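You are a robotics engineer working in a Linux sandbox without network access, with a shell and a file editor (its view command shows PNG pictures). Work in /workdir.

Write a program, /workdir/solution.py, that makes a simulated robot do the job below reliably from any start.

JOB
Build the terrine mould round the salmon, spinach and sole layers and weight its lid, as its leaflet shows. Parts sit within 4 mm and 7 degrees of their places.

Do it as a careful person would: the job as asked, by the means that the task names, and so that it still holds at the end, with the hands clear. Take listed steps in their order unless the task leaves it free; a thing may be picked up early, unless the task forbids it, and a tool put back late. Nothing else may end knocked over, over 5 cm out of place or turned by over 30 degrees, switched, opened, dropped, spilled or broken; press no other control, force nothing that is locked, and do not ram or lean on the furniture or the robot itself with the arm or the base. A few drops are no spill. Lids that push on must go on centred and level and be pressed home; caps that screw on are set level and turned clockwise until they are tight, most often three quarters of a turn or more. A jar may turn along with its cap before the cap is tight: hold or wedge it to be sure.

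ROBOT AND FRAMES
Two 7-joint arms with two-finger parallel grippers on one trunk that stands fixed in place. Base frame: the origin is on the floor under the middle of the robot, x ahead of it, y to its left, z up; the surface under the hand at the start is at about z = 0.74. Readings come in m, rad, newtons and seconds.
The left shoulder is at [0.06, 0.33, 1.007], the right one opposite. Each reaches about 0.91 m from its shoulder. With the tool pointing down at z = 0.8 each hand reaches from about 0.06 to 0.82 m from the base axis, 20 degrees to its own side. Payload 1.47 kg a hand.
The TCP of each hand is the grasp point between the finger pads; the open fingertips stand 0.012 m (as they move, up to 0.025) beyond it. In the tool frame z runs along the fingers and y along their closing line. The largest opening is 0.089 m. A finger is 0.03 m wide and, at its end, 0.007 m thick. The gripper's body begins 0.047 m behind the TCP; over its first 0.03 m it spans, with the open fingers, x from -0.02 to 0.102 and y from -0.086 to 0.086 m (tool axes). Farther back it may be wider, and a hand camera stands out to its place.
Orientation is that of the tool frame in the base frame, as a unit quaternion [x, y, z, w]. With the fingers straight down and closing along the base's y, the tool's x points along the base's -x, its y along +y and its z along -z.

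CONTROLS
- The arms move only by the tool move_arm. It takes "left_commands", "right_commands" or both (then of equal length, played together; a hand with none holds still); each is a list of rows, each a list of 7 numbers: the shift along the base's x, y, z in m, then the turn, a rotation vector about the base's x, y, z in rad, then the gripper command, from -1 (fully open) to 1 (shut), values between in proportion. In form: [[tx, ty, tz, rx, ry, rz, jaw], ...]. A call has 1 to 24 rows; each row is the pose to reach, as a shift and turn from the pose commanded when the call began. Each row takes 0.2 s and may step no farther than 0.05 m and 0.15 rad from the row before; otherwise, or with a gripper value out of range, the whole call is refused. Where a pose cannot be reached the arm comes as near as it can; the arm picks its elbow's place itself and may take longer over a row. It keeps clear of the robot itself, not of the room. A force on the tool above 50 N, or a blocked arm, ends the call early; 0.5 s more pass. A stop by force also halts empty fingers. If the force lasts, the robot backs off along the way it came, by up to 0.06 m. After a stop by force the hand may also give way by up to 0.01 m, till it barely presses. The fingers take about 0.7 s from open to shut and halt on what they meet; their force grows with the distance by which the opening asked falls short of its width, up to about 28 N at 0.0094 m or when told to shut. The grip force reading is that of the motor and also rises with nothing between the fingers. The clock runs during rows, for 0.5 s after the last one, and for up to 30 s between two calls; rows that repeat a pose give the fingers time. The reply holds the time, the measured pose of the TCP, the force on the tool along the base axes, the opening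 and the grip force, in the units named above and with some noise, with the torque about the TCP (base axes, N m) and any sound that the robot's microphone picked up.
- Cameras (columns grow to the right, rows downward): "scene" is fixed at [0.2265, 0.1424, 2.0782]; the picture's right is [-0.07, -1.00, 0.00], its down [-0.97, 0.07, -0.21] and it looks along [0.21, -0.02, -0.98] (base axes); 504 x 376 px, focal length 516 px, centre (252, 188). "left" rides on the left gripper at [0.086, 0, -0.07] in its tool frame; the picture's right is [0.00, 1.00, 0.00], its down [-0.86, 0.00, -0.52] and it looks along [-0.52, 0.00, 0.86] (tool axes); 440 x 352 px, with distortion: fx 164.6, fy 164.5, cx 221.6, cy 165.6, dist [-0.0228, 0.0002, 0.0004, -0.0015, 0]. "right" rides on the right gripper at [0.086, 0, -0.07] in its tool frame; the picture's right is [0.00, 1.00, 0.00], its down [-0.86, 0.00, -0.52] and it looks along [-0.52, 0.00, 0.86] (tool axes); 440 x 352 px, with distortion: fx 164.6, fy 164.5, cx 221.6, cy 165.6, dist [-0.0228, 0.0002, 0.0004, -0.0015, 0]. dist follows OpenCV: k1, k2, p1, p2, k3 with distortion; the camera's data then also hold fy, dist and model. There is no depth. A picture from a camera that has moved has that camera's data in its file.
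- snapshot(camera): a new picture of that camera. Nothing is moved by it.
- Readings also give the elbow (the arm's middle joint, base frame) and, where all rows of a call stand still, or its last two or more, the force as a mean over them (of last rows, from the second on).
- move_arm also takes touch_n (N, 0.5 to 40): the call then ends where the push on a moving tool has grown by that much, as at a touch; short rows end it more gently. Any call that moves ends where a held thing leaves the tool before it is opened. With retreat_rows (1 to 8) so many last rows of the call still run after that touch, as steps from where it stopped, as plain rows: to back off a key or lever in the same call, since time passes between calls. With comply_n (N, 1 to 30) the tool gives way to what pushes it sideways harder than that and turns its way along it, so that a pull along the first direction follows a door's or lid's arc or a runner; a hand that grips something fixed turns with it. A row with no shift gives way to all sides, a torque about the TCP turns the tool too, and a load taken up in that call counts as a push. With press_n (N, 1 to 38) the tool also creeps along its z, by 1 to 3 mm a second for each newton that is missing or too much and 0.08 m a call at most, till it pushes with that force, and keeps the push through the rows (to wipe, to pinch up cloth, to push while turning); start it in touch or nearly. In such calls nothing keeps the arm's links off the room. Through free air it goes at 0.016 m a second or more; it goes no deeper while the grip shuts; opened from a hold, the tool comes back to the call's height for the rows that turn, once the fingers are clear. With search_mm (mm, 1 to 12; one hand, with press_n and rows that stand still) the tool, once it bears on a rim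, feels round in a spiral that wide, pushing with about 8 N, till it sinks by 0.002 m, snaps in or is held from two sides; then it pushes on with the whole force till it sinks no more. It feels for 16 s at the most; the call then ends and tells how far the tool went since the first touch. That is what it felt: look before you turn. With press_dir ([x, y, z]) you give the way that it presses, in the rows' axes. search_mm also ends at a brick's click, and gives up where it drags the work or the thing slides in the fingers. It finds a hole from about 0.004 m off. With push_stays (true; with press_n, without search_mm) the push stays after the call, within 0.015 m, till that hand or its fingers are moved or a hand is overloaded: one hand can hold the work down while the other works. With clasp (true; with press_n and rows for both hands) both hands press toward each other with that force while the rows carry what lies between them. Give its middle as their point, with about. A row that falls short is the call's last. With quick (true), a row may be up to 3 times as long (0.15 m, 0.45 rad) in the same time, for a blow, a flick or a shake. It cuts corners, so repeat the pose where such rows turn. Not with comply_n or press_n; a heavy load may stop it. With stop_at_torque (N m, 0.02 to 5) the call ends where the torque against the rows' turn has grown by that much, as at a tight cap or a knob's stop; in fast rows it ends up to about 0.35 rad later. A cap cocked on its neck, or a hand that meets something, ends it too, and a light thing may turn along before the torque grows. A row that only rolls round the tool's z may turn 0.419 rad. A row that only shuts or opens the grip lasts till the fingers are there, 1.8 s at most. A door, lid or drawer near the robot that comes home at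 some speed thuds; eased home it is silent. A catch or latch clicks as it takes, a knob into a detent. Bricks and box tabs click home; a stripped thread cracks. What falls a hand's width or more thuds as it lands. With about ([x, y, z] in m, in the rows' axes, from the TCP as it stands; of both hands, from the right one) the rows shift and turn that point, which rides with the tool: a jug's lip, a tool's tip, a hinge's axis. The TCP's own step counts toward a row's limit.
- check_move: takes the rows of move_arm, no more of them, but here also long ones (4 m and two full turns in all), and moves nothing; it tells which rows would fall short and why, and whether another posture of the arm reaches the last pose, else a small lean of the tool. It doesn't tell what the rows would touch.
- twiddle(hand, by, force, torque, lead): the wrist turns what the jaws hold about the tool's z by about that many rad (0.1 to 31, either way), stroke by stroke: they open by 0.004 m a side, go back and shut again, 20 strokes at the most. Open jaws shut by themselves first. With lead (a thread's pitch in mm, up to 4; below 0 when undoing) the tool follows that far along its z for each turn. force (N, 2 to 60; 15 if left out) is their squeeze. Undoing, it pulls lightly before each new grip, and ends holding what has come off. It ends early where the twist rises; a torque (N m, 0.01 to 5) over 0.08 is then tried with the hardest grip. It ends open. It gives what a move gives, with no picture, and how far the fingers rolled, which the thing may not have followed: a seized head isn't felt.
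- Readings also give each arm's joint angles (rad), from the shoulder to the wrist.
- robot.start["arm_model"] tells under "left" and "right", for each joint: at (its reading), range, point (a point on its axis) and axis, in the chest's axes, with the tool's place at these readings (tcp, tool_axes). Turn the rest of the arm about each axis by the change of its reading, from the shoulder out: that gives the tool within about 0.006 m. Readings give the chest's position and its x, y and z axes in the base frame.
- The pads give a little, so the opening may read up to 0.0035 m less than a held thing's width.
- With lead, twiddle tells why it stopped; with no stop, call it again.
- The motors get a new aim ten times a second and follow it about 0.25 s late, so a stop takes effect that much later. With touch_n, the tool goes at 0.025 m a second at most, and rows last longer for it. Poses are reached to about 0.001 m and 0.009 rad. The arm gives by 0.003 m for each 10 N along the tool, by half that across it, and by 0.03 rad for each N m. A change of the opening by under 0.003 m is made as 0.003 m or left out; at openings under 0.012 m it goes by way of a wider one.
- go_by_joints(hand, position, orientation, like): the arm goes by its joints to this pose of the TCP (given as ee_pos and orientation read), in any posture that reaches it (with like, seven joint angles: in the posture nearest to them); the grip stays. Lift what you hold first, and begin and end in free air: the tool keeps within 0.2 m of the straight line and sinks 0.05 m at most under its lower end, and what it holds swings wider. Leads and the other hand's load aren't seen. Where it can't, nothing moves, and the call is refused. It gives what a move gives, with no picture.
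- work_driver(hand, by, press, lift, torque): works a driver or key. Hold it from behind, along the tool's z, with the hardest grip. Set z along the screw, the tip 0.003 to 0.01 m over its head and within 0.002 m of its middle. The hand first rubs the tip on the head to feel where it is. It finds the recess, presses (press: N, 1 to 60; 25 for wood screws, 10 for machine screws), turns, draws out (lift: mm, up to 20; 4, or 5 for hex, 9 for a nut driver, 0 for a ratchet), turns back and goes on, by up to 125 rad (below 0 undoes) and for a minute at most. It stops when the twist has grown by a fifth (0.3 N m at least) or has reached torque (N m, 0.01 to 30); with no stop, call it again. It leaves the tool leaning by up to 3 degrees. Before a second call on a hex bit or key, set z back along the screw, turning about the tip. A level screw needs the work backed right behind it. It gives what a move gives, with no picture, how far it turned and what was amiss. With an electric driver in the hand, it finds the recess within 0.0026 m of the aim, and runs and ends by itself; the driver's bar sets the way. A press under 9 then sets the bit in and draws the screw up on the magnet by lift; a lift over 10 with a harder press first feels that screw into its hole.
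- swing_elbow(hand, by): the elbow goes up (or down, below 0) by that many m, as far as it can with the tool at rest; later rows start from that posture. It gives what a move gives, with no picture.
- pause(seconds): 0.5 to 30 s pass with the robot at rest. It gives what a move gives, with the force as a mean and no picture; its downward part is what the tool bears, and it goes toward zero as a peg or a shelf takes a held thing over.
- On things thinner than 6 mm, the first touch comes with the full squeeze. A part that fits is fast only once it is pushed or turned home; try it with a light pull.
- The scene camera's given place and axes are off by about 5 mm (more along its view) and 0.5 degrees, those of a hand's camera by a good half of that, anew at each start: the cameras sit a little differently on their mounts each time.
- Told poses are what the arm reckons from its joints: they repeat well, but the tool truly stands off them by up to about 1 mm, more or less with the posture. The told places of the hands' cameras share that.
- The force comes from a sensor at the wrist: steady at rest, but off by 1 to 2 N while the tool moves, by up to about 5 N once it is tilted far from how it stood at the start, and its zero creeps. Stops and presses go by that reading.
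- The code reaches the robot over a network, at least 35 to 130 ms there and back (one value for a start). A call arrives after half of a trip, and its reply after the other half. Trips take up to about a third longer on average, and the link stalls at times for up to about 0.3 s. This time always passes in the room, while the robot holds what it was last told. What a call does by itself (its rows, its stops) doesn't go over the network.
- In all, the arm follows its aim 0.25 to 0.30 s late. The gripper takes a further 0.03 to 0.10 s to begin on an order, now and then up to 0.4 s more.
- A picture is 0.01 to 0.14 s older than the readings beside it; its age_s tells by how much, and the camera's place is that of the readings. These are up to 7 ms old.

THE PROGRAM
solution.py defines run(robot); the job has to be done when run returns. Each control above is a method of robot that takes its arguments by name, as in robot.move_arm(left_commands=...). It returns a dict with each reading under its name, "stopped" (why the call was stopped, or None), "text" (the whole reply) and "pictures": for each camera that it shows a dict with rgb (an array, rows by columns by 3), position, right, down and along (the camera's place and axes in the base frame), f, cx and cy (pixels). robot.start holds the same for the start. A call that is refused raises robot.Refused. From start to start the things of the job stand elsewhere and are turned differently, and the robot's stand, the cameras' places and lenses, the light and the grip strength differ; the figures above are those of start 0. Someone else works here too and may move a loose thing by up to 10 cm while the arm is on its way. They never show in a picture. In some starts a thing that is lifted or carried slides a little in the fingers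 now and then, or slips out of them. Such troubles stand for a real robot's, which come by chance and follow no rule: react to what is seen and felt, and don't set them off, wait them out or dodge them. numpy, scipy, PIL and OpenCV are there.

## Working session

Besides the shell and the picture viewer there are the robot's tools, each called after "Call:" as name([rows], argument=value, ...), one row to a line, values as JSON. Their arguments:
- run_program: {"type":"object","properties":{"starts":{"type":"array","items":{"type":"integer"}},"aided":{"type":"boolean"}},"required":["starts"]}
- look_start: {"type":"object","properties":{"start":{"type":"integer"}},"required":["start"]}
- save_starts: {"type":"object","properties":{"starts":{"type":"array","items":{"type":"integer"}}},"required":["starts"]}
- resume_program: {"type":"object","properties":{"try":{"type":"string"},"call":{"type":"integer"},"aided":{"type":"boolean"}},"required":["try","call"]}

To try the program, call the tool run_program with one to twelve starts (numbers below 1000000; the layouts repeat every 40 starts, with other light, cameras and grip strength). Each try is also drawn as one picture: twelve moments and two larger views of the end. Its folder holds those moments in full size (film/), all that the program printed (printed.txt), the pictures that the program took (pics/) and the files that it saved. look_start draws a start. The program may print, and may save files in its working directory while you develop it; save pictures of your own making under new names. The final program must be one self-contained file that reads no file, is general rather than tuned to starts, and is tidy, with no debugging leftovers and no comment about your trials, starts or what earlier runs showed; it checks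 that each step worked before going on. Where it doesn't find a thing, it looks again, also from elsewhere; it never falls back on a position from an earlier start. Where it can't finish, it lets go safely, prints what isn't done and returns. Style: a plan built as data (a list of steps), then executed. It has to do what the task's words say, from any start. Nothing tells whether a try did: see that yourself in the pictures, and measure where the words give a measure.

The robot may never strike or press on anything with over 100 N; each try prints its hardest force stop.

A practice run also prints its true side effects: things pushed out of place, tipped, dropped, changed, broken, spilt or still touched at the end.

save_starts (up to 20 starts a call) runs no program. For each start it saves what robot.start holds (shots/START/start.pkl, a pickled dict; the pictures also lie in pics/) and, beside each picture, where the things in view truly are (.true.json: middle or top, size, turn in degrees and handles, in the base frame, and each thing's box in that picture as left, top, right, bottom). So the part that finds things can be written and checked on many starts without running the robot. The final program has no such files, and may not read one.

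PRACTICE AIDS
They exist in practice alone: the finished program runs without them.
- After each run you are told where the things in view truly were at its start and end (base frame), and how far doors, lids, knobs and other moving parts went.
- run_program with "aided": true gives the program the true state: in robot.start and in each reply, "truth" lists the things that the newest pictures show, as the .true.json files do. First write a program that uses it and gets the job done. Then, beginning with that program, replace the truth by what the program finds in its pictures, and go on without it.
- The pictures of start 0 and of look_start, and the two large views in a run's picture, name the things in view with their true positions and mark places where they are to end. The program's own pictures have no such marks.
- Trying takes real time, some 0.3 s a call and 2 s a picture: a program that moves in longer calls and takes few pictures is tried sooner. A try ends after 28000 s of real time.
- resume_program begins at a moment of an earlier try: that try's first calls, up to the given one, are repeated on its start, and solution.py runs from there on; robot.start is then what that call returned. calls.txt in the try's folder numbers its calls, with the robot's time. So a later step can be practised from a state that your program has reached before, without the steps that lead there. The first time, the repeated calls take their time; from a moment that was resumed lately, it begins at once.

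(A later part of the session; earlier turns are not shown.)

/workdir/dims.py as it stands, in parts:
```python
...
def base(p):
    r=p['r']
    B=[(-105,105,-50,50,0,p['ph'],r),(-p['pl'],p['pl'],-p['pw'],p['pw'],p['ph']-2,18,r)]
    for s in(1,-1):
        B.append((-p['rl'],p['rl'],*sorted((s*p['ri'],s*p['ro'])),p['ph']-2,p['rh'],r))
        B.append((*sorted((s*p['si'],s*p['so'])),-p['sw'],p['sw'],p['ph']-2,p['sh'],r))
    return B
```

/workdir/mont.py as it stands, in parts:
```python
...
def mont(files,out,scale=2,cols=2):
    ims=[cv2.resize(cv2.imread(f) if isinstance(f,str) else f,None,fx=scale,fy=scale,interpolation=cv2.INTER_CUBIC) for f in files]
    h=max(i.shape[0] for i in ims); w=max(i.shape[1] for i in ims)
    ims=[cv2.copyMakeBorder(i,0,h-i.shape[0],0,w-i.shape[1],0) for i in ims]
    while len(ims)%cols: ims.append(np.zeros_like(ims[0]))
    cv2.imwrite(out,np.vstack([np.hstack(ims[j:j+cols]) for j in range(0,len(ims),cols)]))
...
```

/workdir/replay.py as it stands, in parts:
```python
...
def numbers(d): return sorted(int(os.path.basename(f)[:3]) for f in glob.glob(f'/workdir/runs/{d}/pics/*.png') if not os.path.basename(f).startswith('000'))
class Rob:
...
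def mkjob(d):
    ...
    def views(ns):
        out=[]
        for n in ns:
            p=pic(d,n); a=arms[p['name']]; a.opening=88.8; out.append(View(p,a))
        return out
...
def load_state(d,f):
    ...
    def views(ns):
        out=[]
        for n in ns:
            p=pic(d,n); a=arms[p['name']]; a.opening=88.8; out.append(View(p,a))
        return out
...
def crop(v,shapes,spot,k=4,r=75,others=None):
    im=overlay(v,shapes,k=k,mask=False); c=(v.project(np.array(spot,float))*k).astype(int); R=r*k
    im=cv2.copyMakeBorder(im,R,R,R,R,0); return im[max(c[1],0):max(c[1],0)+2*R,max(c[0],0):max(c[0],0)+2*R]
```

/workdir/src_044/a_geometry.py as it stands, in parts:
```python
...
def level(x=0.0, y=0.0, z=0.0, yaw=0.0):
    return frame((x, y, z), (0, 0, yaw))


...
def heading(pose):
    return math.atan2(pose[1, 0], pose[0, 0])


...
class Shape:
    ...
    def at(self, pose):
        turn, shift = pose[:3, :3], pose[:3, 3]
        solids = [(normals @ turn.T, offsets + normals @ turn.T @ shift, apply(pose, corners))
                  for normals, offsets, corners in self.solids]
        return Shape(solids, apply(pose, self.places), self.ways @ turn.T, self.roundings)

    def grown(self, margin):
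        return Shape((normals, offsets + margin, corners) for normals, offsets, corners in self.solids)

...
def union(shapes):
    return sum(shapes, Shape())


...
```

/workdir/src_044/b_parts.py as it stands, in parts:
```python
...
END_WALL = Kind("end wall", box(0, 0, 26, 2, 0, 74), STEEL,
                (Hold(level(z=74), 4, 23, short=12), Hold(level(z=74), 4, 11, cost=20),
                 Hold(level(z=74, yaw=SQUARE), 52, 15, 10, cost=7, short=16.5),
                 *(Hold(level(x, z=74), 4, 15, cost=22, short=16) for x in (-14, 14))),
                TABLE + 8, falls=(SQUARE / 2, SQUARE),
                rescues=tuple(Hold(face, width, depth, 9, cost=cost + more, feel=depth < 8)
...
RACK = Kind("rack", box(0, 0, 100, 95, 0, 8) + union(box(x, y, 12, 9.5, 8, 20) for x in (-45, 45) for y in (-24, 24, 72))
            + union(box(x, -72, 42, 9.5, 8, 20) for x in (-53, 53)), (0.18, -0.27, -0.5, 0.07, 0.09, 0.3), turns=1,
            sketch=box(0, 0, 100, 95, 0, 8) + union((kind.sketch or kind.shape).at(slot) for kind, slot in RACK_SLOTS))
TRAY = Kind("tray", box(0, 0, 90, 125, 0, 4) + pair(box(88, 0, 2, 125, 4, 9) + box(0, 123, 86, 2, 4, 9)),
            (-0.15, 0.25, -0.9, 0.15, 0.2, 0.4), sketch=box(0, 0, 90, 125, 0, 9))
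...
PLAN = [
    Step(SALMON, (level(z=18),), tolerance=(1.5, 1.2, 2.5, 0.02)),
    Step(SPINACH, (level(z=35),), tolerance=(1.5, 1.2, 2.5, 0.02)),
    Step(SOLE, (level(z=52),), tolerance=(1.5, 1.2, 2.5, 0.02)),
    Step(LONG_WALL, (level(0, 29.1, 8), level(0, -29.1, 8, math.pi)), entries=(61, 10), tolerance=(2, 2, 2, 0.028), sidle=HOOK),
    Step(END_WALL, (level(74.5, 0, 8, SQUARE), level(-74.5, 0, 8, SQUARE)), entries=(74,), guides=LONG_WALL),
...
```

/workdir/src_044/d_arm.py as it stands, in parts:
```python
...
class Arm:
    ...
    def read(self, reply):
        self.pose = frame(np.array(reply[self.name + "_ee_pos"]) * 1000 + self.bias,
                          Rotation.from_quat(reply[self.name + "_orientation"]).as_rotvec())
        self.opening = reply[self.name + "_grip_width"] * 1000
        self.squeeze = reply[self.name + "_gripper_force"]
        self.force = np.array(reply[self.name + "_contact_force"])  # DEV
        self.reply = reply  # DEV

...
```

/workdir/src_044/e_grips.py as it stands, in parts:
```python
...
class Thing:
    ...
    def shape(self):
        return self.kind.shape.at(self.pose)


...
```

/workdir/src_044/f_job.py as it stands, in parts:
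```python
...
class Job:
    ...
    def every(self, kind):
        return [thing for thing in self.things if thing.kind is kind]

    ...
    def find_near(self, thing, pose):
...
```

View /workdir/runs/044_start267/film.png

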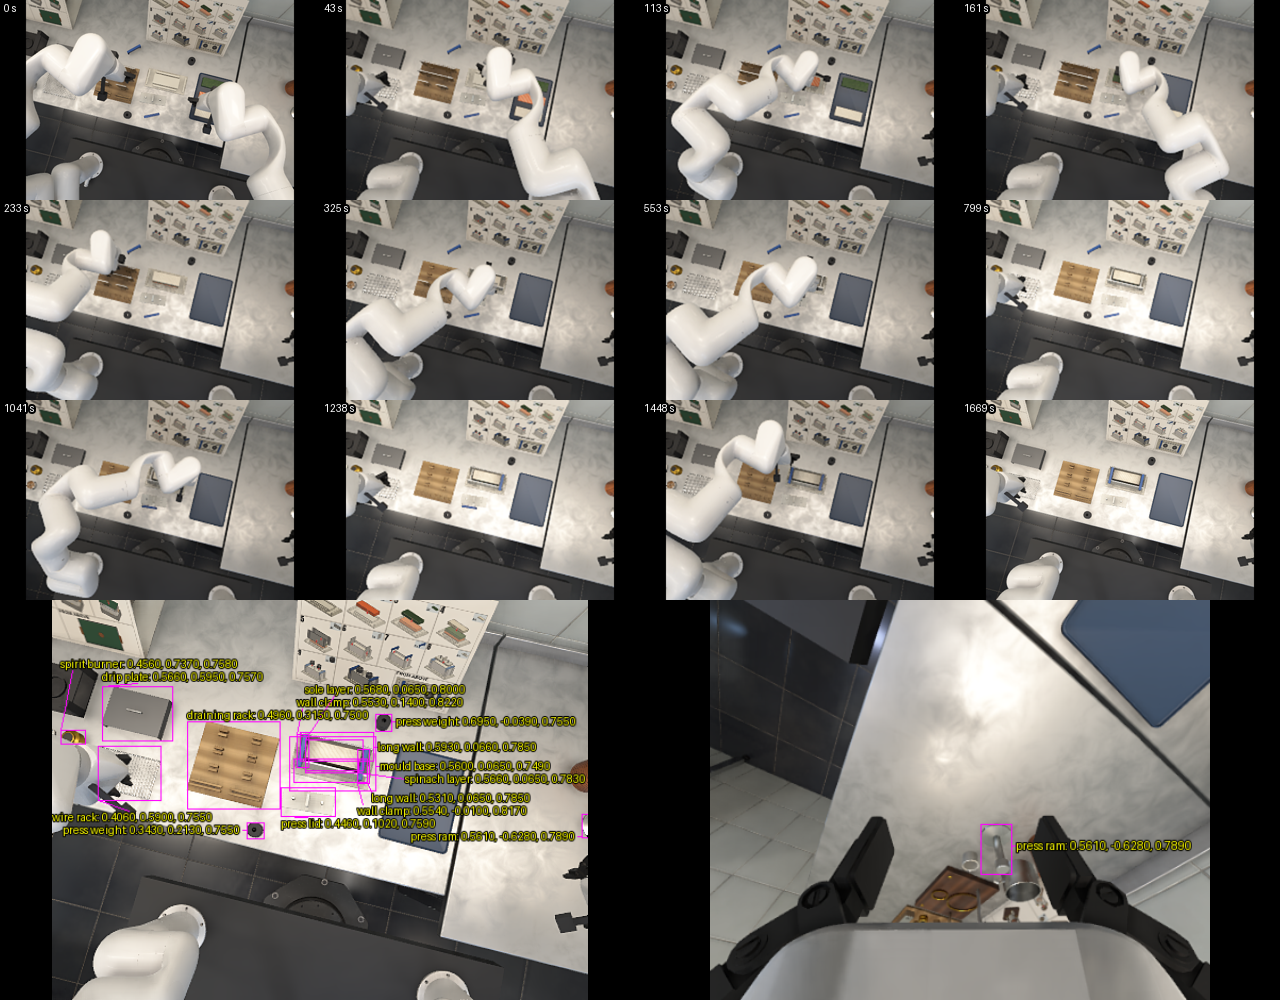

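```bash
cd /workdir && cat mont.py; python3 - <<'E'
import re
L=open('/workdir/runs/044_start267/calls.txt').read().splitlines()
import glob,json,os
fs=sorted(glob.glob('/workdir/runs/044_start267/pics/*.json'))
print(len(fs), fs[:4])
print(json.load(open(fs[5])).keys())
snaps=[l for l in L if 'snapshot' in l]
print(len(snaps))
for k,(f,s) in enumerate(zip([f for f in fs if not os.path.basename(f).startswith('000')],snaps)):
    j=json.load(open(f))
    if 30<k<125: print(os.path.basename(f)[:-5], s.rsplit(' ',1)[0], [round(x*1000) for x in j['position']], end=' | ')
E
```

```text
import sys,cv2,numpy as np
def mont(files,out,scale=2,cols=2):
    ims=[cv2.resize(cv2.imread(f) if isinstance(f,str) else f,None,fx=scale,fy=scale,interpolation=cv2.INTER_CUBIC) for f in files]
    h=max(i.shape[0] for i in ims); w=max(i.shape[1] for i in ims)
    ims=[cv2.copyMakeBorder(i,0,h-i.shape[0],0,w-i.shape[1],0) for i in ims]
    while len(ims)%cols: ims.append(np.zeros_like(ims[0]))
    cv2.imwrite(out,np.vstack([np.hstack(ims[j:j+cols]) for j in range(0,len(ims),cols)]))
if __name__=='__main__':
    mont(sys.argv[4:],sys.argv[1],float(sys.argv[2]),int(sys.argv[3]))
225 ['/workdir/runs/044_start267/pics/000_left.json', '/workdir/runs/044_start267/pics/000_right.json', '/workdir/runs/044_start267/pics/000_scene.json', '/workdir/runs/044_start267/pics/003_left.json']
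dict_keys(['position', 'right', 'down', 'along', 'f', 'cx', 'cy', 'fy', 'dist', 'model', 'age_s'])
222
136_left 114 212.2 s [560, -21, 948] | 138_left 116 215.9 s [572, 66, 940] | 144_left 121 225.8 s [567, 344, 960] | 147_left 124 228.8 s [567, 401, 923] | 152_left 128 234.1 s [568, 401, 899] | 157_left 133 240.8 s [588, 151, 984] | 159_left 135 243.0 s [591, 148, 968] | 164_left 139 251.1 s [592, 149, 917] | 168_left 143 256.2 s [588, 152, 916] | 176_left 150 265.7 s [588, 151, 966] | 178_left 152 269.4 s [571, 65, 948] | 184_left 157 276.6 s [520, 345, 959] | 187_left 160 279.6 s [519, 400, 922] | 191_left 164 284.7 s [520, 402, 899] | 198_left 170 295.7 s [532, -22, 985] | 200_left 172 298.0 s [528, -18, 967] | 204_left 176 306.0 s [528, -19, 919] | 209_left 180 311.6 s [530, -21, 916] | 216_left 187 321.4 s [531, -21, 966] | 219_left 189 325.1 s [570, 66, 947] | 224_left 194 333.6 s [472, 390, 954] | 227_left 197 336.4 s [472, 447, 922] | 231_left 201 341.8 s [472, 446, 894] | 241_left 210 357.7 s [489, 102, 1015] | 244_left 212 361.8 s [539, -12, 1015] | 246_left 214 365.7 s [640, 63, 1015] | 249_left 217 372.8 s [451, 164, 1015] | 251_left 219 376.7 s [512, 54, 1015] | 253_left 221 380.8 s [606, 137, 1015] | 257_left 223 415.7 s [294, 206, 1055] | 259_left 225 417.3 s [466, 179, 1055] | 261_left 227 421.2 s [710, 135, 1083] | 264_right 230 426.8 s [294, -205, 1055] | 266_right 232 428.5 s [466, -179, 1055] | 268_right 234 432.5 s [710, -135, 1083] | 272_right 237 454.7 s [618, -117, 1015] | 274_right 239 458.8 s [761, -141, 1015] | 276_right 241 462.9 s [748, -242, 1015] | 282_left 246 506.1 s [471, 301, 953] | 285_left 249 509.1 s [472, 357, 922] | 289_left 253 514.7 s [474, 356, 894] | 293_left 257 521.3 s [646, -9, 992] | 296_left 259 523.9 s [647, -9, 974] | 304_left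 267 539.2 s [647, -10, 966] | 306_left 269 540.9 s [572, 65, 954] | 313_right 275 563.9 s [466, 69, 928] | 323_left 285 578.7 s [488, 101, 1015] | 326_left 287 582.5 s [540, -11, 1015] | 328_left 289 586.6 s [641, 64, 1015] | 331_left 292 593.5 s [463, 112, 1015] | 333_left 294 597.6 s [513, -5, 1015] | 335_left 296 601.5 s [614, 70, 1014] | 338_left 298 636.4 s [295, 206, 1055] | 340_left 300 638.8 s [465, 179, 1055] | 342_left 302 642.7 s [709, 135, 1083] | 345_right 305 649.1 s [294, -204, 1055] | 347_right 307 650.7 s [466, -180, 1055] | 349_right 309 654.6 s [709, -134, 1084] | 353_right 312 676.1 s [322, -184, 1015] | 355_right 314 680.2 s [443, -218, 1016] | 357_right 316 684.3 s [384, -328, 1015] | 363_left 321 723.2 s [446, 137, 953] | 366_left 324 726.6 s [419, 137, 876] | 370_left 328 732.0 s [410, 137, 859] | 376_right 334 744.7 s [430, -167, 1060] | 378_right 336 746.6 s [429, -144, 1018] | 382_right 340 752.0 s [431, -133, 1000] | 393_right 350 766.1 s [559, 47, 992] | 395_right 352 768.5 s [561, 47, 974] | 403_right 360 783.4 s [561, 46, 969] | 405_right 362 787.1 s [572, 66, 954] | 412_left 368 803.3 s [382, 67, 907] | 415_left 371 806.1 s [404, 13, 874] | 419_left 375 811.5 s [406, 16, 848] | 423_left 379 817.5 s [647, 141, 955] | 425_left 381 819.8 s [646, 141, 939] | 430_left 386 826.5 s [645, 139, 941] | 435_left 391 833.4 s [646, 140, 940] | 440_left 396 840.5 s [646, 140, 940] | 446_left 401 847.0 s [646, 139, 940] | 451_left 406 853.8 s [647, 141, 940] | 456_left 411 860.5 s [646, 140, 940] | 461_left 416 867.9 s [648, 140, 942] | 466_left 421 874.9 s [645, 139, 942] | 471_left 426 881.7 s [647, 142, 940] | 488_left 442 911.9 s [488, 103, 1015] | 490_left 444 916.0 s [539, -12, 1015] | 492_left 446 920.1 s [640, 63, 1015] | 495_left 449 927.5 s [304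, 143, 1015] | 497_left 451 931.6 s [336, 22, 1014] | 500_left 453 935.7 s [447, 79, 1015] | 504_left 457 971.1 s [661, 292, 901] | 507_left 460 974.1 s [616, 335, 867] | 511_left 464 979.4 s [617, 336, 841] | 
```

```bash
cd /workdir && P=runs/044_start267/pics; python3 mont.py v/a.png 1.0 3 $P/241_left.png $P/244_left.png $P/246_left.png $P/306_left.png $P/313_right.png $P/323_left.png $P/326_left.png $P/328_left.png $P/331_left.png; sed -n 200,210p runs/044_start267/calls.txt | tr '\n' '|';  sed -n 267,286p runs/044_start267/calls.txt | tr '\n' '|'
```

```text
200 341.8 s move_arm|201 341.8 s snapshot|202 343.2 s move_arm|203 344.9 s move_arm|204 346.9 s move_arm|205 348.2 s move_arm|206 349.9 s move_arm|207 351.2 s move_arm|208 352.8 s move_arm|209 357.6 s go_by_joints|210 357.7 s snapshot|267 539.2 s snapshot|268 540.8 s move_arm|269 540.9 s snapshot|270 553.2 s move_arm|271 557.4 s go_by_joints|272 558.6 s move_arm|273 561.6 s go_by_joints|274 563.8 s move_arm|275 563.9 s snapshot|276 565.1 s move_arm|277 567.4 s move_arm|278 568.9 s move_arm|279 570.5 s move_arm|280 571.8 s move_arm|281 573.2 s move_arm|282 575.2 s go_by_joints|283 576.9 s move_arm|284 578.6 s go_by_joints|285 578.7 s snapshot|286 582.5 s move_arm|
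```

View /workdir/v/a.png

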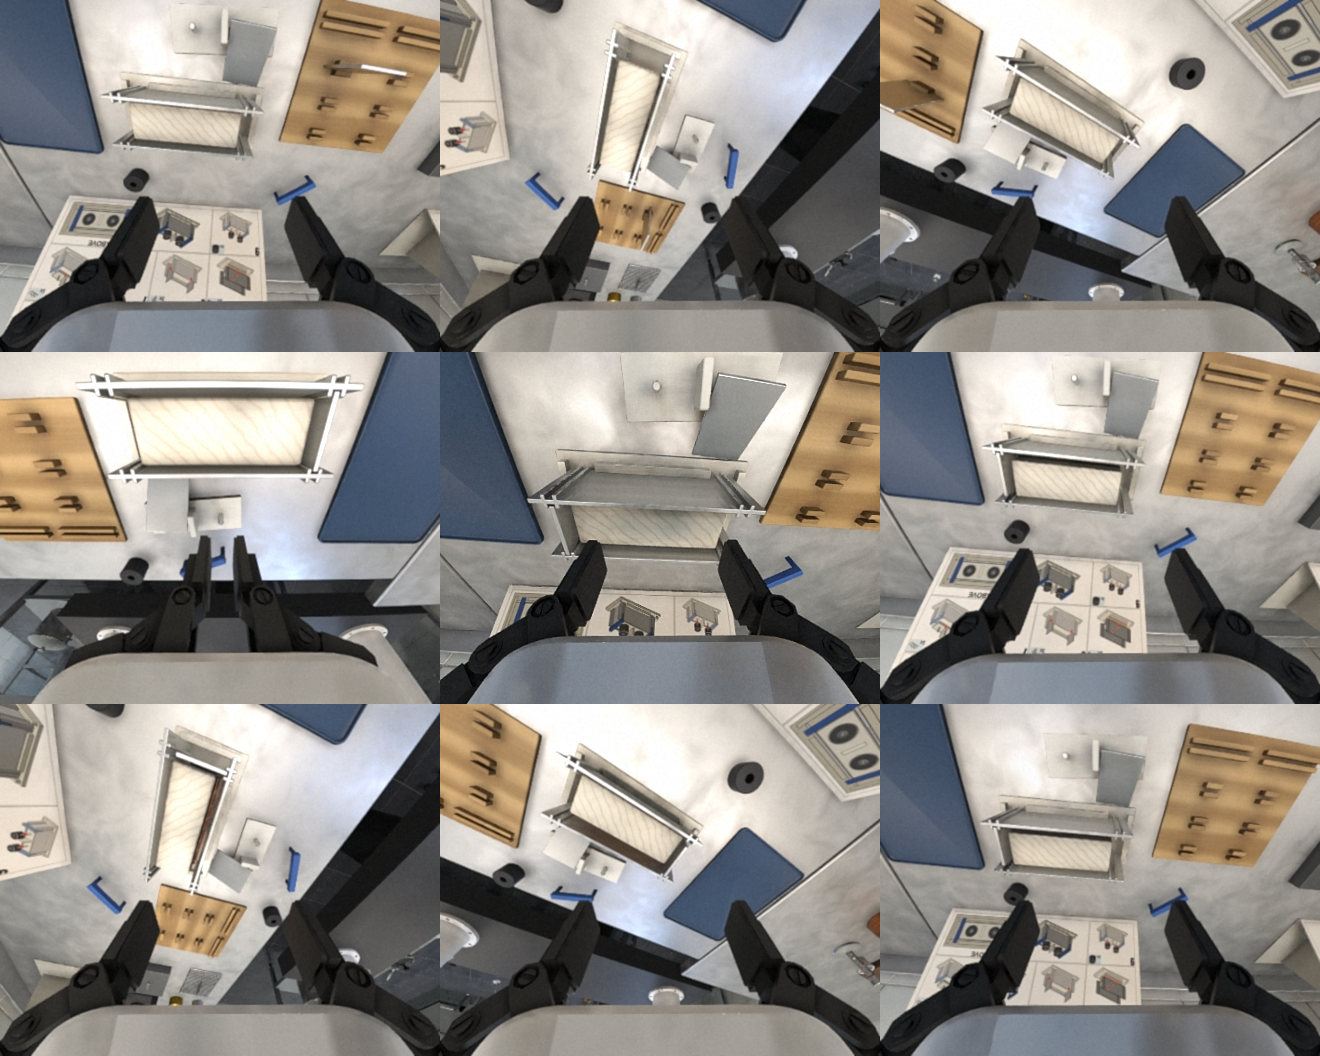

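```bash
cd /workdir && cat dev.py; ls q1*.py; cat q15.py
```

```text
import glob,pickle,json,numpy as np,cv2,time,sys
from mont import mont
for f in sorted(glob.glob('/workdir/src/[a-y]_*.py')): exec(compile(open(f).read(),f,'exec'))
LOG=lambda *a:None
np.set_printoptions(precision=2,suppress=True,linewidth=200)
class FakeArm:
    def __init__(s,name,mount=None):
        s.name=name; s.opening=9; s.offset=np.eye(4)
        s.told_mount=np.eye(4); s.told_mount[:3,:3]=np.array([[0,1,0],[-.8557,0,-.5175],[-.5175,0,.8557]]).T; s.told_mount[:3,3]=[86,.9,-70]
        if mount is not None: s.told_mount=mount
        s.mount=CAMERA_MOUNT.copy()
def tool_of(st,h):
    T=np.eye(4);T[:3,:3]=Rotation.from_quat(st[h+'_orientation']).as_matrix();T[:3,3]=np.array(st[h+'_ee_pos'])*1e3;return T
KN={'fillet tray':TRAY,'mould base':BASE,'draining rack':RACK,'salmon layer':SALMON,'spinach layer':SPINACH,'sole layer':SOLE,'long wall':LONG_WALL,'end wall':END_WALL,'wall clamp':CLAMP,'press lid':LID,'press weight':WEIGHT}
def true_pose(t):
    k=KN[t['name']]; return level(t['centre'][0]*1e3,t['centre'][1]*1e3,t['foot_top_z'][0]*1e3,np.radians(t['yaw']+(90 if k is CLAMP else 0)))
def load7(i):
    S,st,cams=pickle.load(open(f'/workdir/runs/007_start{i}/shots.pkl','rb'))
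    arms={h:FakeArm(h,inverse(tool_of(st,h))@camera_pose(cams[h])) for h in('left','right')}
    V=[];T=[]
    for tag,h,p,w,tr in S:
        arms[h].opening=w*1e3; v=View(p,arms[h]); v.tag=tag; V.append(v)
        for t in tr:
            if not any(o['name']==t['name'] and np.linalg.norm(np.subtract(o['centre'],t['centre']))<.005 for o in T): T.append(t)
    return arms,V,T
L7=[0,2,4,5,12,18,20,21,29,30,33,38]
def overlay(v,shapes,others=None,k=3,mask=True):
    im=v.image[:300,:,::-1].copy()
    if mask: im[v.clear[:300]==0]=im[v.clear[:300]==0]*.8+(0,40,0)
    im=cv2.resize(np.clip(im,0,255).astype(np.uint8),None,fx=k,fy=k,interpolation=cv2.INTER_CUBIC)
    for i,s in enumerate(shapes):
        oth=union(shapes[:i]+shapes[i+1:])
        P,_,_,_=v.profiles(s,oth,np.zeros(1))
        for u in v.project(P): cv2.circle(im,tuple(int(a) for a in ((u+.5)*k-.5).round()),1,[(0,0,255),(255,0,255),(255,255,0),(0,255,255)][i%4],-1)
    return im
def load_rec(d):
    vs,fs=pickle.load(open(f'/workdir/runs/{d}/rec.pkl','rb'))
    class Lazy(dict):
        def __len__(s): return len(vs)
        def __getitem__(s,i):
            if isinstance(i,slice): return [s[k] for k in range(*i.indices(len(vs)))]
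            if i not in s:
                v=vs[i]; a=FakeArm(v['name']); a.opening=v['opening']; a.fix=CAMERA_MOUNT@inverse(v.get('told_mount',CAMERA_MOUNT)); a.mount=a.fix@v['mount']
                s[i]=View(v['picture'],a)
            return dict.__getitem__(s,i)
    return Lazy(),fs
def fit_parts(V,f):
    sh=Shape(f['shape'][0],*[x.astype(float) for x in f['shape'][1:]]); vs=[V[i] for i in f['views']]
    for v,(m,o) in zip(vs,f['arms']): v.arm.mount=v.arm.fix@m
    return sh,vs,Shape(f['others'])
def show_fit(V,f,k=3,start=False):
    sh,vs,oth=fit_parts(V,f); v=vs[0]
    im=cv2.resize(np.clip(v.image[:300,:,::-1],0,255).astype(np.uint8),None,fx=k,fy=k,interpolation=cv2.INTER_CUBIC)
    P,_,_,_=v.profiles(sh.at(f['pose'] if start else f['result'][0]),oth,np.zeros(1))
    for u in v.project(P): cv2.circle(im,tuple(int(a) for a in ((u+.5)*k-.5).round()),1,(0,0,255),-1)
    return im
def kind_of(sh):
    n=len(sh.solids); e=np.ptp(sh.places,axis=0)
    return {9:LONG_WALL,3:CLAMP,4:LID}.get(n) or (END_WALL if e[2]>70 else WEIGHT if e[2]>25 else SALMON)
q1.py
q10.py
q11.py
q12.py
q13.py
q14.py
q15.py
from dev import *
import re,os
K={k.name:k for k in KN.values()}
for lf in sorted(glob.glob('runs/0[12][0-9]_*/log.txt')+glob.glob('runs/040_*/log.txt')):
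    d=lf.split('/')[1]; L=open(lf).read().splitlines()
    ch=[i for i,l in enumerate(L) if l.startswith('CHOOSE')]
    if not ch: continue
    loc=[i for i,l in enumerate(L) if l.startswith('locate') and i>ch[0]]
    if not loc or not os.path.exists(f'runs/{d}/rec.pkl'): continue
    try: V,F=load_rec(d)
    except Exception as e: continue
    # first parts
    first=[]; pat=re.compile(r'locate ([a-z ]+) \[(.*?)\] (?:tilt (\S+) )?(\S+) (\S+)$')
    def fitat(name,mid,lo=0):
        k=K_by[name]; best=None
        for f in F[lo:]:
            if f['who'] in('locate',) and len(f['shape'][0])==len(k.shape.solids):
                e=np.linalg.norm(apply(f['result'][0],k.shape.middle)-mid)
                if e<0.15 and (best is None or e<best[0]): best=(e,f)
    K_by=K
    ok=True
    for l in L[:ch[0]]:
        m=pat.match(l)
        if m and m[1] not in('tray','rack'):
            f=fitat(m[1],np.array(m[2].split(),float))
            if f: first.append(K[m[1]].shape.at(f['result'][0]))
        m=re.match(r'rack \[(.*?)\] (\S+)',l)
        if m:
            rp=level(*np.array(m[1].split(),float),np.radians(float(m[2]))); first+=[w.shape.at(rp@s) for w,s in RACK_SLOTS]
    if len(first)<10: continue
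    parts=union(first).grown(5)
    for i in loc:
        m=pat.match(L[i]); 
        if not m: continue
        f=fitat(m[1],np.array(m[2].split(),float))
        if not f: continue
        nxt=[l for l in L[i+1:] if l.startswith(('locate','TROUBLE','slip'))]
        vs=V[0:6]
        for v in vs:
            for g in F:
                if g['who']=='locate' and g['views'][:1]==[0]:
                    v.arm.mount=v.arm.fix@g['arms'][vs.index(v)][0]; break
        _,s=fit(K[m[1]].shape,f['result'][0],vs,parts,(1,1,1,.01,.01,.01))
        print(d,m[1],m[2],'tilt',m[3],'views',len(f['views']),'share %.2f'%f['result'][1],'merit',m[5],'old %.2f'%s,'next:',nxt[0][:34] if nxt else '',flush=True)
```

```bash
cd /workdir && cat > r1.py <<'E'
from replay import *
import dev
d='044_start267'
job=mkjob(d)
for t in job.things: print(t.kind.name,t.pose[:3,3],round(np.degrees(heading(t.pose))))
def put(t,place): t.place=place; t.pose=job.base.pose@place
for s in PLAN[:4]:
    for t,p in zip(job.every(s.kind),s.places): put(t,p)
pickle.dump(([(t.kind.name,t.pose,t.place) for t in job.things],[a.mount for a in job.arms]),open('/tmp/s267.pkl','wb'))
E
OMP_NUM_THREADS=1 python3 r1.py
cat > r2.py <<'E'
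from replay import *
import dev
d='044_start267'
job=load_state(d,'/tmp/s267.pkl')
job.first_views=job.views(numbers(d)[:6])
job.first_parts=union(t.shape for t in job.things if t.kind not in (RACK,TRAY)).grown(5)
ew=max(job.every(END_WALL),key=lambda t:t.pose[1,3]); ew.disturbed=ew.handled=True
dev.LOG=lambda *a: print(*a)
vs=job.views([249,251,253]); job.look_around=lambda *a: vs
ew.pose=level(500,150,900)
s,p=job.find_near(ew,ew.pose); print(s,p)
ims=[crop(v,[END_WALL.shape.at(p)],(520,100,770),k=3,r=70) for v in vs]
mont(ims,'v/a.png',1,3)
E
OMP_NUM_THREADS=1 python3 r2.py
```

```text
base [559.8   65.02 739.86] 90
tray [ 522.37 -182.61  739.26] 89
salmon layer [ 522.5  -182.98  744.57] 89
spinach layer [ 600.78 -184.47  744.34] 89
sole layer [ 444.4  -181.68  744.66] 89
rack [495.85 315.06 739.97] -90
long wall [519.84 315.03 748.02] -90
long wall [567.84 314.98 748.11] -90
end wall [471.79 270.08 747.88] -90
end wall [471.89 360.08 747.98] -90
clamp [369.34  94.03 740.31] 115
clamp [683.55 268.77 739.86] 134
weight [342.04 213.69 739.93] 15
weight [694.15 -39.7  739.77] 0
lid [453.32 108.65 740.04] 94
  candidate 0 end wall [468.03 132.36 845.81] tilt 1 0.0 0.26 0.22 0.0
  candidate 0 end wall [467.25 133.61 844.94] tilt 3 0.025 0.26 0.25 -0.02
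  old 0.32
  candidate 1 end wall [472.11 134.26 759.86] tilt 91 0.0 0.24 0.46 0.25
  old 0.19
  candidate 1 end wall [475.26 133.98 758.02] tilt 119 0.025 0.24 0.8 0.33
  candidate 2 end wall [410.18 107.05 846.06] tilt 0 0.0 0.23 0.17 0.0
  candidate 2 end wall [411.26 106.55 845.98] tilt 2 0.025 0.23 0.21 -0.02
  old 0.19
  candidate 3 end wall [476.12 133.79 759.29] tilt 57 0.025 0.23 0.82 0.33
  old 0.18
  candidate 4 end wall [475.26 133.98 758.08] tilt 119 0.025 0.23 0.8 0.33
  candidate 5 end wall [470.79 164.14 794.87] tilt 1 0.0 0.23 0.34 0.24
  candidate 5 end wall [468.14 167.31 791.53] tilt 2 0.025 0.23 0.34 0.21
  candidate 6 end wall [560.55  22.84 818.79] tilt 72 0.025 0.22 0.35 0.19
  candidate 7 end wall [556.81  96.91 813.9 ] tilt 90 0.025 0.22 0.58 0.1
  candidate 8 end wall [432.82 116.98 845.91] tilt 1 0.0 0.22 0.19 0.0
  candidate 8 end wall [433.72 122.5  844.66] tilt 7 0.025 0.22 0.18 -0.02
  candidate 9 end wall [472.5  138.38 788.18] tilt 53 0.025 0.22 0.36 0.22
  candidate 10 end wall [443.57  98.07 852.58] tilt 24 0.025 0.22 0.25 -0.02
  candidate 11 end wall [558.12  95.56 822.12] tilt 90 0.025 0.22 0.58 0.09
  candidate 12 end wall [444.71 278.35 858.84] tilt 1 0.0 0.22 0.19 0.13
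  candidate 12 end wall [444.88 279.13 858.47] tilt 3 0.025 0.22 0.21 0.12
  candidate 13 end wall [444.78 184.48 858.91] tilt 1 0.0 0.21 0.21 0.0
  candidate 13 end wall [444.54 184.49 858.72] tilt 1 0.025 0.21 0.23 -0.02
  candidate 14 end wall [558.    95.55 822.65] tilt 91 0.0 0.21 0.56 0.11
  candidate 14 end wall [558.3   98.09 821.65] tilt 91 0.025 0.21 0.53 0.09
  candidate 15 end wall [389.58 116.95 786.13] tilt 0 0.0 0.21 0.18 0.12
  candidate 15 end wall [392.08 115.11 786.03] tilt 5 0.025 0.21 0.19 0.11
  candidate 16 end wall [475.24 133.98 757.91] tilt 61 0.025 0.21 0.78 0.31
  candidate 17 end wall [400.67 112.31 794.98] tilt 0 0.0 0.21 0.16 0.11
  candidate 17 end wall [403.54 114.72 794.48] tilt 8 0.025 0.21 0.22 0.12
  candidate 18 end wall [447.43  53.37 859.51] tilt 2 0.0 0.21 0.15 0.0
  candidate 18 end wall [455.6   53.33 858.29] tilt 4 0.025 0.21 0.2 -0.02
  candidate 19 end wall [388.66 116.61 785.01] tilt 1 0.0 0.21 0.18 0.12
  candidate 19 end wall [392.05 115.01 785.74] tilt 5 0.025 0.21 0.2 0.11
  candidate 20 end wall [556.23 156.27 795.02] tilt 0 0.0 0.21 0.36 0.25
  candidate 20 end wall [556.06 156.19 797.05] tilt 1 0.025 0.21 0.36 0.22
  candidate 21 end wall [556.64 134.15 784.72] tilt 1 0.0 0.21 0.34 0.11
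  candidate 21 end wall [557.34 134.92 781.73] tilt 2 0.025 0.21 0.35 0.08
  candidate 22 end wall [561.96  14.81 820.18] tilt 99 0.025 0.2 0.42 0.22
  candidate 23 end wall [399.49  99.99 757.85] tilt 88 0.025 0.2 0.48 0.17
  old 0.17
  candidate 24 end wall [504.7   70.37 746.65] tilt 90 0.025 0.2 0.64 0.34
  candidate 25 end wall [454.91  67.84 759.39] tilt 90 0.0 0.19 0.43 0.24
  candidate 25 end wall [454.07  66.6  751.59] tilt 89 0.025 0.19 0.57 0.13
  candidate 26 end wall [386.4  119.48 776.9 ] tilt 0 0.0 0.19 0.11 0.07
  candidate 26 end wall [383.26 128.9  777.87] tilt 8 0.025 0.19 0.15 0.07
  candidate 27 end wall [558.   133.87 785.98] tilt 0 0.0 0.19 0.43 0.15
  candidate 27 end wall [557.4  134.94 782.02] tilt 2 0.025 0.19 0.41 0.1
  candidate 28 end wall [598.87  19.49 784.98] tilt 1 0.0 0.19 0.41 0.17
  candidate 28 end wall [594.27  28.94 780.19] tilt 16 0.025 0.19 0.26 0.1
  candidate 29 end wall [365.   248.97 756.7 ] tilt 105 0.025 0.19 0.45 0.19
  candidate 30 end wall [481.08 188.33 849.82] tilt 23 0.025 0.19 0.31 -0.02
  candidate 31 end wall [489.61  71.09 786.11] tilt 1 0.0 0.19 0.23 0.15
  candidate 31 end wall [486.7   84.47 789.35] tilt 10 0.025 0.19 0.38 0.23
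  candidate 32 end wall [467.04 143.29 846.84] tilt 16 0.025 0.19 0.23 -0.02
  candidate 33 end wall [412.78  84.19 776.87] tilt 2 0.0 0.18 0.21 0.14
  candidate 33 end wall [408.82  90.84 775.64] tilt 6 0.025 0.18 0.28 0.11
  candidate 34 end wall [476.93 169.02 777.05] tilt 1 0.0 0.18 0.3 0.2
  candidate 34 end wall [476.87 168.72 777.91] tilt 2 0.025 0.18 0.29 0.16
  candidate 35 end wall [484.99  69.54 741.9 ] tilt 89 0.0 0.18 0.5 0.09
  candidate 35 end wall [484.69  69.46 741.63] tilt 86 0.025 0.18 0.49 0.04
  candidate 36 end wall [564.88 107.07 833.43] tilt 47 0.025 0.18 0.31 0.18
  candidate 37 end wall [480.03 138.13 741.98] tilt 90 0.0 0.18 0.64 0.07
  candidate 37 end wall [480.07 138.15 741.7 ] tilt 91 0.025 0.18 0.64 0.05
  candidate 38 end wall [560.93 144.34 782.51] tilt 21 0.025 0.17 0.44 0.14
  candidate 39 end wall [398.61  98.88 753.87] tilt 87 0.025 0.17 0.49 0.22
  candidate 40 end wall [462.89 109.37 851.86] tilt 45 0.025 0.17 0.33 -0.02
  candidate 41 end wall [557.6  122.82 823.33] tilt 89 0.0 0.17 0.49 0.1
  candidate 41 end wall [557.95 122.92 822.06] tilt 89 0.025 0.17 0.5 0.08
  candidate 42 end wall [484.09  69.19 750.  ] tilt 90 0.0 0.17 0.42 0.08
  candidate 42 end wall [487.8   69.48 747.05] tilt 93 0.025 0.17 0.37 0.03
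  candidate 43 end wall [450.83 133.65 853.48] tilt 19 0.025 0.17 0.2 -0.02
  candidate 44 end wall [475.41 134.13 757.02] tilt 116 0.025 0.17 0.68 0.27
  candidate 45 end wall [473.26 128.3  824.26] tilt 90 0.0 0.17 0.3 0.0
  candidate 45 end wall [474.11 126.13 824.58] tilt 82 0.025 0.17 0.36 -0.02
  candidate 46 end wall [609.67  21.39 824.2 ] tilt 68 0.025 0.17 0.29 0.16
  candidate 47 end wall [484.6   71.59 750.74] tilt 104 0.025 0.17 0.41 0.15
  candidate 48 end wall [414.61  83.24 830.53] tilt 64 0.025 0.17 0.3 -0.02
  candidate 49 end wall [476.38 137.1  749.86] tilt 90 0.0 0.17 0.32 0.04
  candidate 49 end wall [476.82 134.02 752.03] tilt 104 0.025 0.17 0.6 0.27
  candidate 50 end wall [484.26  69.33 750.76] tilt 90 0.0 0.17 0.41 0.09
  candidate 50 end wall [484.26  69.49 745.  ] tilt 96 0.025 0.17 0.5 0.08
  candidate 51 end wall [373.3  264.3  742.33] tilt 90 0.0 0.17 0.51 0.29
  candidate 51 end wall [373.84 263.28 745.82] tilt 89 0.025 0.17 0.47 0.22
  candidate 52 end wall [472.29 134.35 751.01] tilt 90 0.0 0.17 0.52 0.13
  candidate 52 end wall [476.88 134.11 753.02] tilt 104 0.025 0.17 0.59 0.27
  candidate 53 end wall [558.38 122.78 822.97] tilt 97 0.025 0.17 0.46 0.27
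  candidate 54 end wall [414.01  95.98 810.91] tilt 90 0.0 0.17 0.21 0.0
  candidate 54 end wall [415.15  94.52 815.07] tilt 97 0.025 0.17 0.24 -0.02
  candidate 55 end wall [622.42  34.6  837.19] tilt 43 0.025 0.17 0.18 0.09
  candidate 56 end wall [416.98 172.1  760.16] tilt 90 0.0 0.17 0.22 0.14
  candidate 56 end wall [417.67 172.91 764.2 ] tilt 87 0.025 0.17 0.29 0.16
  candidate 57 end wall [478.09 134.37 763.64] tilt 99 0.025 0.16 0.48 0.2
  candidate 58 end wall [447.95  93.46 845.53] tilt 18 0.025 0.16 0.22 -0.02
  candidate 59 end wall [419.01 175.04 750.96] tilt 93 0.025 0.16 0.22 0.1
  candidate 60 end wall [389.32 183.97 788.  ] tilt 16 0.025 0.16 0.28 0.16
  candidate 61 end wall [415.16 173.73 761.23] tilt 64 0.025 0.16 0.24 0.13
  candidate 62 end wall [561.03  30.59 831.53] tilt 53 0.025 0.16 0.36 0.2
  candidate 63 end wall [610.47  37.09 838.68] tilt 50 0.025 0.16 0.28 0.15
  candidate 64 end wall [546.18  50.55 841.51] tilt 48 0.025 0.16 0.39 0.22
  candidate 65 end wall [408.04 239.56 817.53] tilt 90 0.025 0.16 0.25 -0.02
  candidate 66 end wall [418.18 173.07 766.18] tilt 104 0.025 0.16 0.3 0.16
  old 0.22
  candidate 67 end wall [476.02 133.86 760.63] tilt 57 0.025 0.16 0.78 0.35
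  candidate 68 end wall [366.44 249.97 758.39] tilt 104 0.025 0.16 0.4 0.18
  candidate 69 end wall [415.42 173.4  791.72] tilt 19 0.025 0.16 0.2 0.1
  candidate 70 end wall [471.39 143.22 845.07] tilt 44 0.025 0.16 0.27 -0.02
  candidate 71 end wall [496.84  96.93 775.4 ] tilt 10 0.025 0.16 0.33 0.16
  candidate 72 end wall [393.3  132.95 791.06] tilt 20 0.025 0.16 0.2 0.1
  candidate 73 end wall [503.54 135.83 776.41] tilt 12 0.025 0.16 0.33 0.16
  candidate 74 end wall [476.82 133.92 762.76] tilt 57 0.025 0.16 0.64 0.3
  old 0.2
  candidate 75 end wall [476.03 133.85 760.5 ] tilt 57 0.025 0.16 0.78 0.34
  candidate 76 end wall [416.58 174.56 750.94] tilt 90 0.0 0.16 0.15 0.07
  candidate 76 end wall [416.93 175.56 749.93] tilt 95 0.025 0.16 0.22 0.11
  candidate 77 end wall [569.35 134.57 821.  ] tilt 85 0.025 0.16 0.34 0.18
  candidate 78 end wall [420.89 176.12 781.86] tilt 51 0.025 0.15 0.23 0.12
  candidate 79 end wall [388.36 182.53 775.04] tilt 44 0.025 0.15 0.25 0.13
  candidate 80 end wall [589.39 231.51 847.7 ] tilt 23 0.025 0.15 0.29 -0.02
  candidate 81 end wall [418.35 164.06 783.2 ] tilt 20 0.025 0.15 0.26 0.14
  candidate 82 end wall [398.4   97.47 750.11] tilt 90 0.0 0.15 0.5 0.21
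  candidate 82 end wall [398.26  98.17 751.43] tilt 90 0.025 0.15 0.52 0.29
  candidate 83 end wall [369.17 148.   775.4 ] tilt 17 0.025 0.15 0.29 0.14
  candidate 84 end wall [476.09 133.78 759.54] tilt 57 0.025 0.15 0.82 0.31
  candidate 85 end wall [417.71 181.15 753.85] tilt 114 0.025 0.15 0.34 0.13
  candidate 86 end wall [475.94 127.2  810.98] tilt 90 0.0 0.15 0.27 0.0
  candidate 86 end wall [475.71 127.51 810.69] tilt 94 0.025 0.15 0.3 -0.02
  candidate 87 end wall [483.85 139.7  785.23] tilt 52 0.025 0.15 0.31 0.17
  candidate 88 end wall [459.04 167.93 852.74] tilt 44 0.025 0.15 0.31 -0.02
  candidate 89 end wall [602.65 271.83 792.76] tilt 17 0.025 0.15 0.27 0.15
  candidate 90 end wall [417.65 170.33 770.38] tilt 65 0.025 0.15 0.27 0.15
  candidate 91 end wall [422.71 169.3  848.58] tilt 48 0.025 0.15 0.25 -0.02
  candidate 92 end wall [365.33 249.33 756.72] tilt 74 0.025 0.15 0.43 0.2
  candidate 93 end wall [392.05 211.23 785.59] tilt 26 0.025 0.15 0.22 0.11
  candidate 94 end wall [621.18  75.41 784.1 ] tilt 46 0.025 0.15 0.25 0.11
  candidate 95 end wall [475.4   66.39 787.41] tilt 60 0.025 0.15 0.33 0.18
  candidate 96 end wall [406.85 103.78 775.32] tilt 50 0.025 0.15 0.32 0.17
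  candidate 97 end wall [470.15 157.3  810.98] tilt 90 0.0 0.14 0.23 0.0
  candidate 97 end wall [470.23 157.27 811.43] tilt 90 0.025 0.14 0.25 -0.02
  candidate 98 end wall [407.25 102.2  783.42] tilt 49 0.025 0.14 0.23 0.12
  candidate 99 end wall [390.62 102.4  767.01] tilt 59 0.025 0.14 0.19 0.08
  candidate 100 end wall [407.11 103.11 775.7 ] tilt 52 0.025 0.14 0.33 0.18
  candidate 101 end wall [603.75 262.45 782.35] tilt 22 0.025 0.14 0.23 0.1
  candidate 102 end wall [379.46 156.22 782.21] tilt 23 0.025 0.14 0.22 0.1
  candidate 103 end wall [418.65 178.07 778.65] tilt 48 0.025 0.13 0.23 0.11
  candidate 104 end wall [419.84 175.71 773.42] tilt 51 0.025 0.13 0.19 0.09
  candidate 105 end wall [418.68 177.95 780.46] tilt 48 0.025 0.13 0.25 0.12
  candidate 106 end wall [378.11 241.72 766.54] tilt 49 0.025 0.13 0.32 0.15
  candidate 107 end wall [418.71 177.26 769.14] tilt 47 0.025 0.13 0.14 0.06
locate end wall [476.02 133.86 760.63] tilt 57 -93 0.35
0.34543855468079615 [[ -0.05   0.54  -0.84 507.01]
 [ -1.    -0.03   0.05 132.15]
 [  0.     0.84   0.54 740.48]
 [  0.     0.     0.     1.  ]]
```

```bash
cd /workdir && cat x_drops.py; python3 -c "
import json,glob
f=glob.glob('/workdir/shots/0/pics/*left.true.json')[0]
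print(str(json.load(open(f)))[:700])"; nproc; free -g | head -2
```

```text
def run(robot):
    import pickle
    job = Job(robot); job.take_stock()
    rng = np.random.default_rng(int(abs(robot.start['left_ee_pos'][0]) * 1e5))
    truths = []
    snap = robot.snapshot
    class R:
        def __getattr__(s, n): return getattr(robot, n)
        def snapshot(s, **k):
            r = snap(**k); truths.append(r.get('truth')); return r
    for a in job.arms: a.robot = R()
    out = []
    todo = [job.every(LONG_WALL)[0], job.every(END_WALL)[0], job.every(END_WALL)[1], job.every(CLAMP)[0], job.every(WEIGHT)[0], job.every(LID)[0], job.every(SOLE)[0]]
    for thing in todo:
        try:
            grip = choose_grip(job.arms, thing, thing.pose, 20, job.besides(thing))
            if grip is None: continue
            arm = grip.arm
            job.pick(thing, grip)
            h = rng.uniform(35, 120); share = max(rng.uniform(-.6, .8), 0) * (h > 90 or thing.kind not in (LONG_WALL, END_WALL) and h > 70)
            arm.lift(h, 15)
            d = (job.base.pose - arm.pose)[:2, 3] * share
            goal = level(*d) @ arm.aimed
            if share: arm.move(goal)
            way = level(*unit((job.base.pose - arm.pose)[:2, 3]) * rng.uniform(0, 6), rng.uniform(0, 8))
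            arm.asked = min(arm.opening + 12, WIDEST)
            arm.play([way @ arm.aimed, way @ way @ arm.aimed, way @ way @ way @ arm.aimed, way @ way @ way @ arm.aimed])
            thing.pose = arm.pose @ inverse(grip.tool)
            arm.lift(40, 20)
            n = len(truths)
            job.look_around(job.nearest(thing.pose[:3, 3]), thing.pose[:3, 3], HIGH)
            out.append(dict(kind=thing.kind.name, index=job.things.index(thing), things=[(t.kind.name, t.pose) for t in job.things], views=list(range(len(_views) - 3, len(_views))), truth=truths[n:], h=h, share=share))
            job.things.remove(thing)
        except Trouble as t:
            LOG('TROUBLE', t); grip.arm.set_opening(60); grip.arm.lift(60, 20)
    n = len(truths); job.survey()
    out.append(dict(kind=None, views=list(range(len(_views) - 6, len(_views))), truth=truths[n:]))
    pickle.dump(out, open('drops.pkl', 'wb'))
{'time_s': 0.0, 'things': [{'name': 'mould base', 'centre': [0.581, 0.084, 0.749], 'size': [0.21, 0.1, 0.018], 'yaw': -94.0, 'tilt': 0, 'foot_top_z': [0.74, 0.758], 'box': [82, 146, 185, 190]}, {'name': 'long wall', 'centre': [0.608, 0.348, 0.785], 'size': [0.182, 0.012, 0.074], 'yaw': -102.0, 'tilt': 0, 'foot_top_z': [0.748, 0.822], 'box': [213, 173, 297, 209]}, {'name': 'end wall', 'centre': [0.57, 0.402, 0.785], 'size': [0.052, 0.004, 0.074], 'yaw': -102.0, 'tilt': 0, 'foot_top_z': [0.748, 0.822], 'box': [269, 164, 306, 191]}, {'name': 'wall clamp', 'centre': [0.429, 0.221, 0.757], 'size': [0.012, 0.078, 0.034], 'yaw': -28.0, 'tilt': 0, 'foot_top_z': [0.74, 0.774], 'box': [165, 84, 211, 1
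2
               total        used        free      shared  buff/cache   available
Mem:               3           0           3           0           0           3
```

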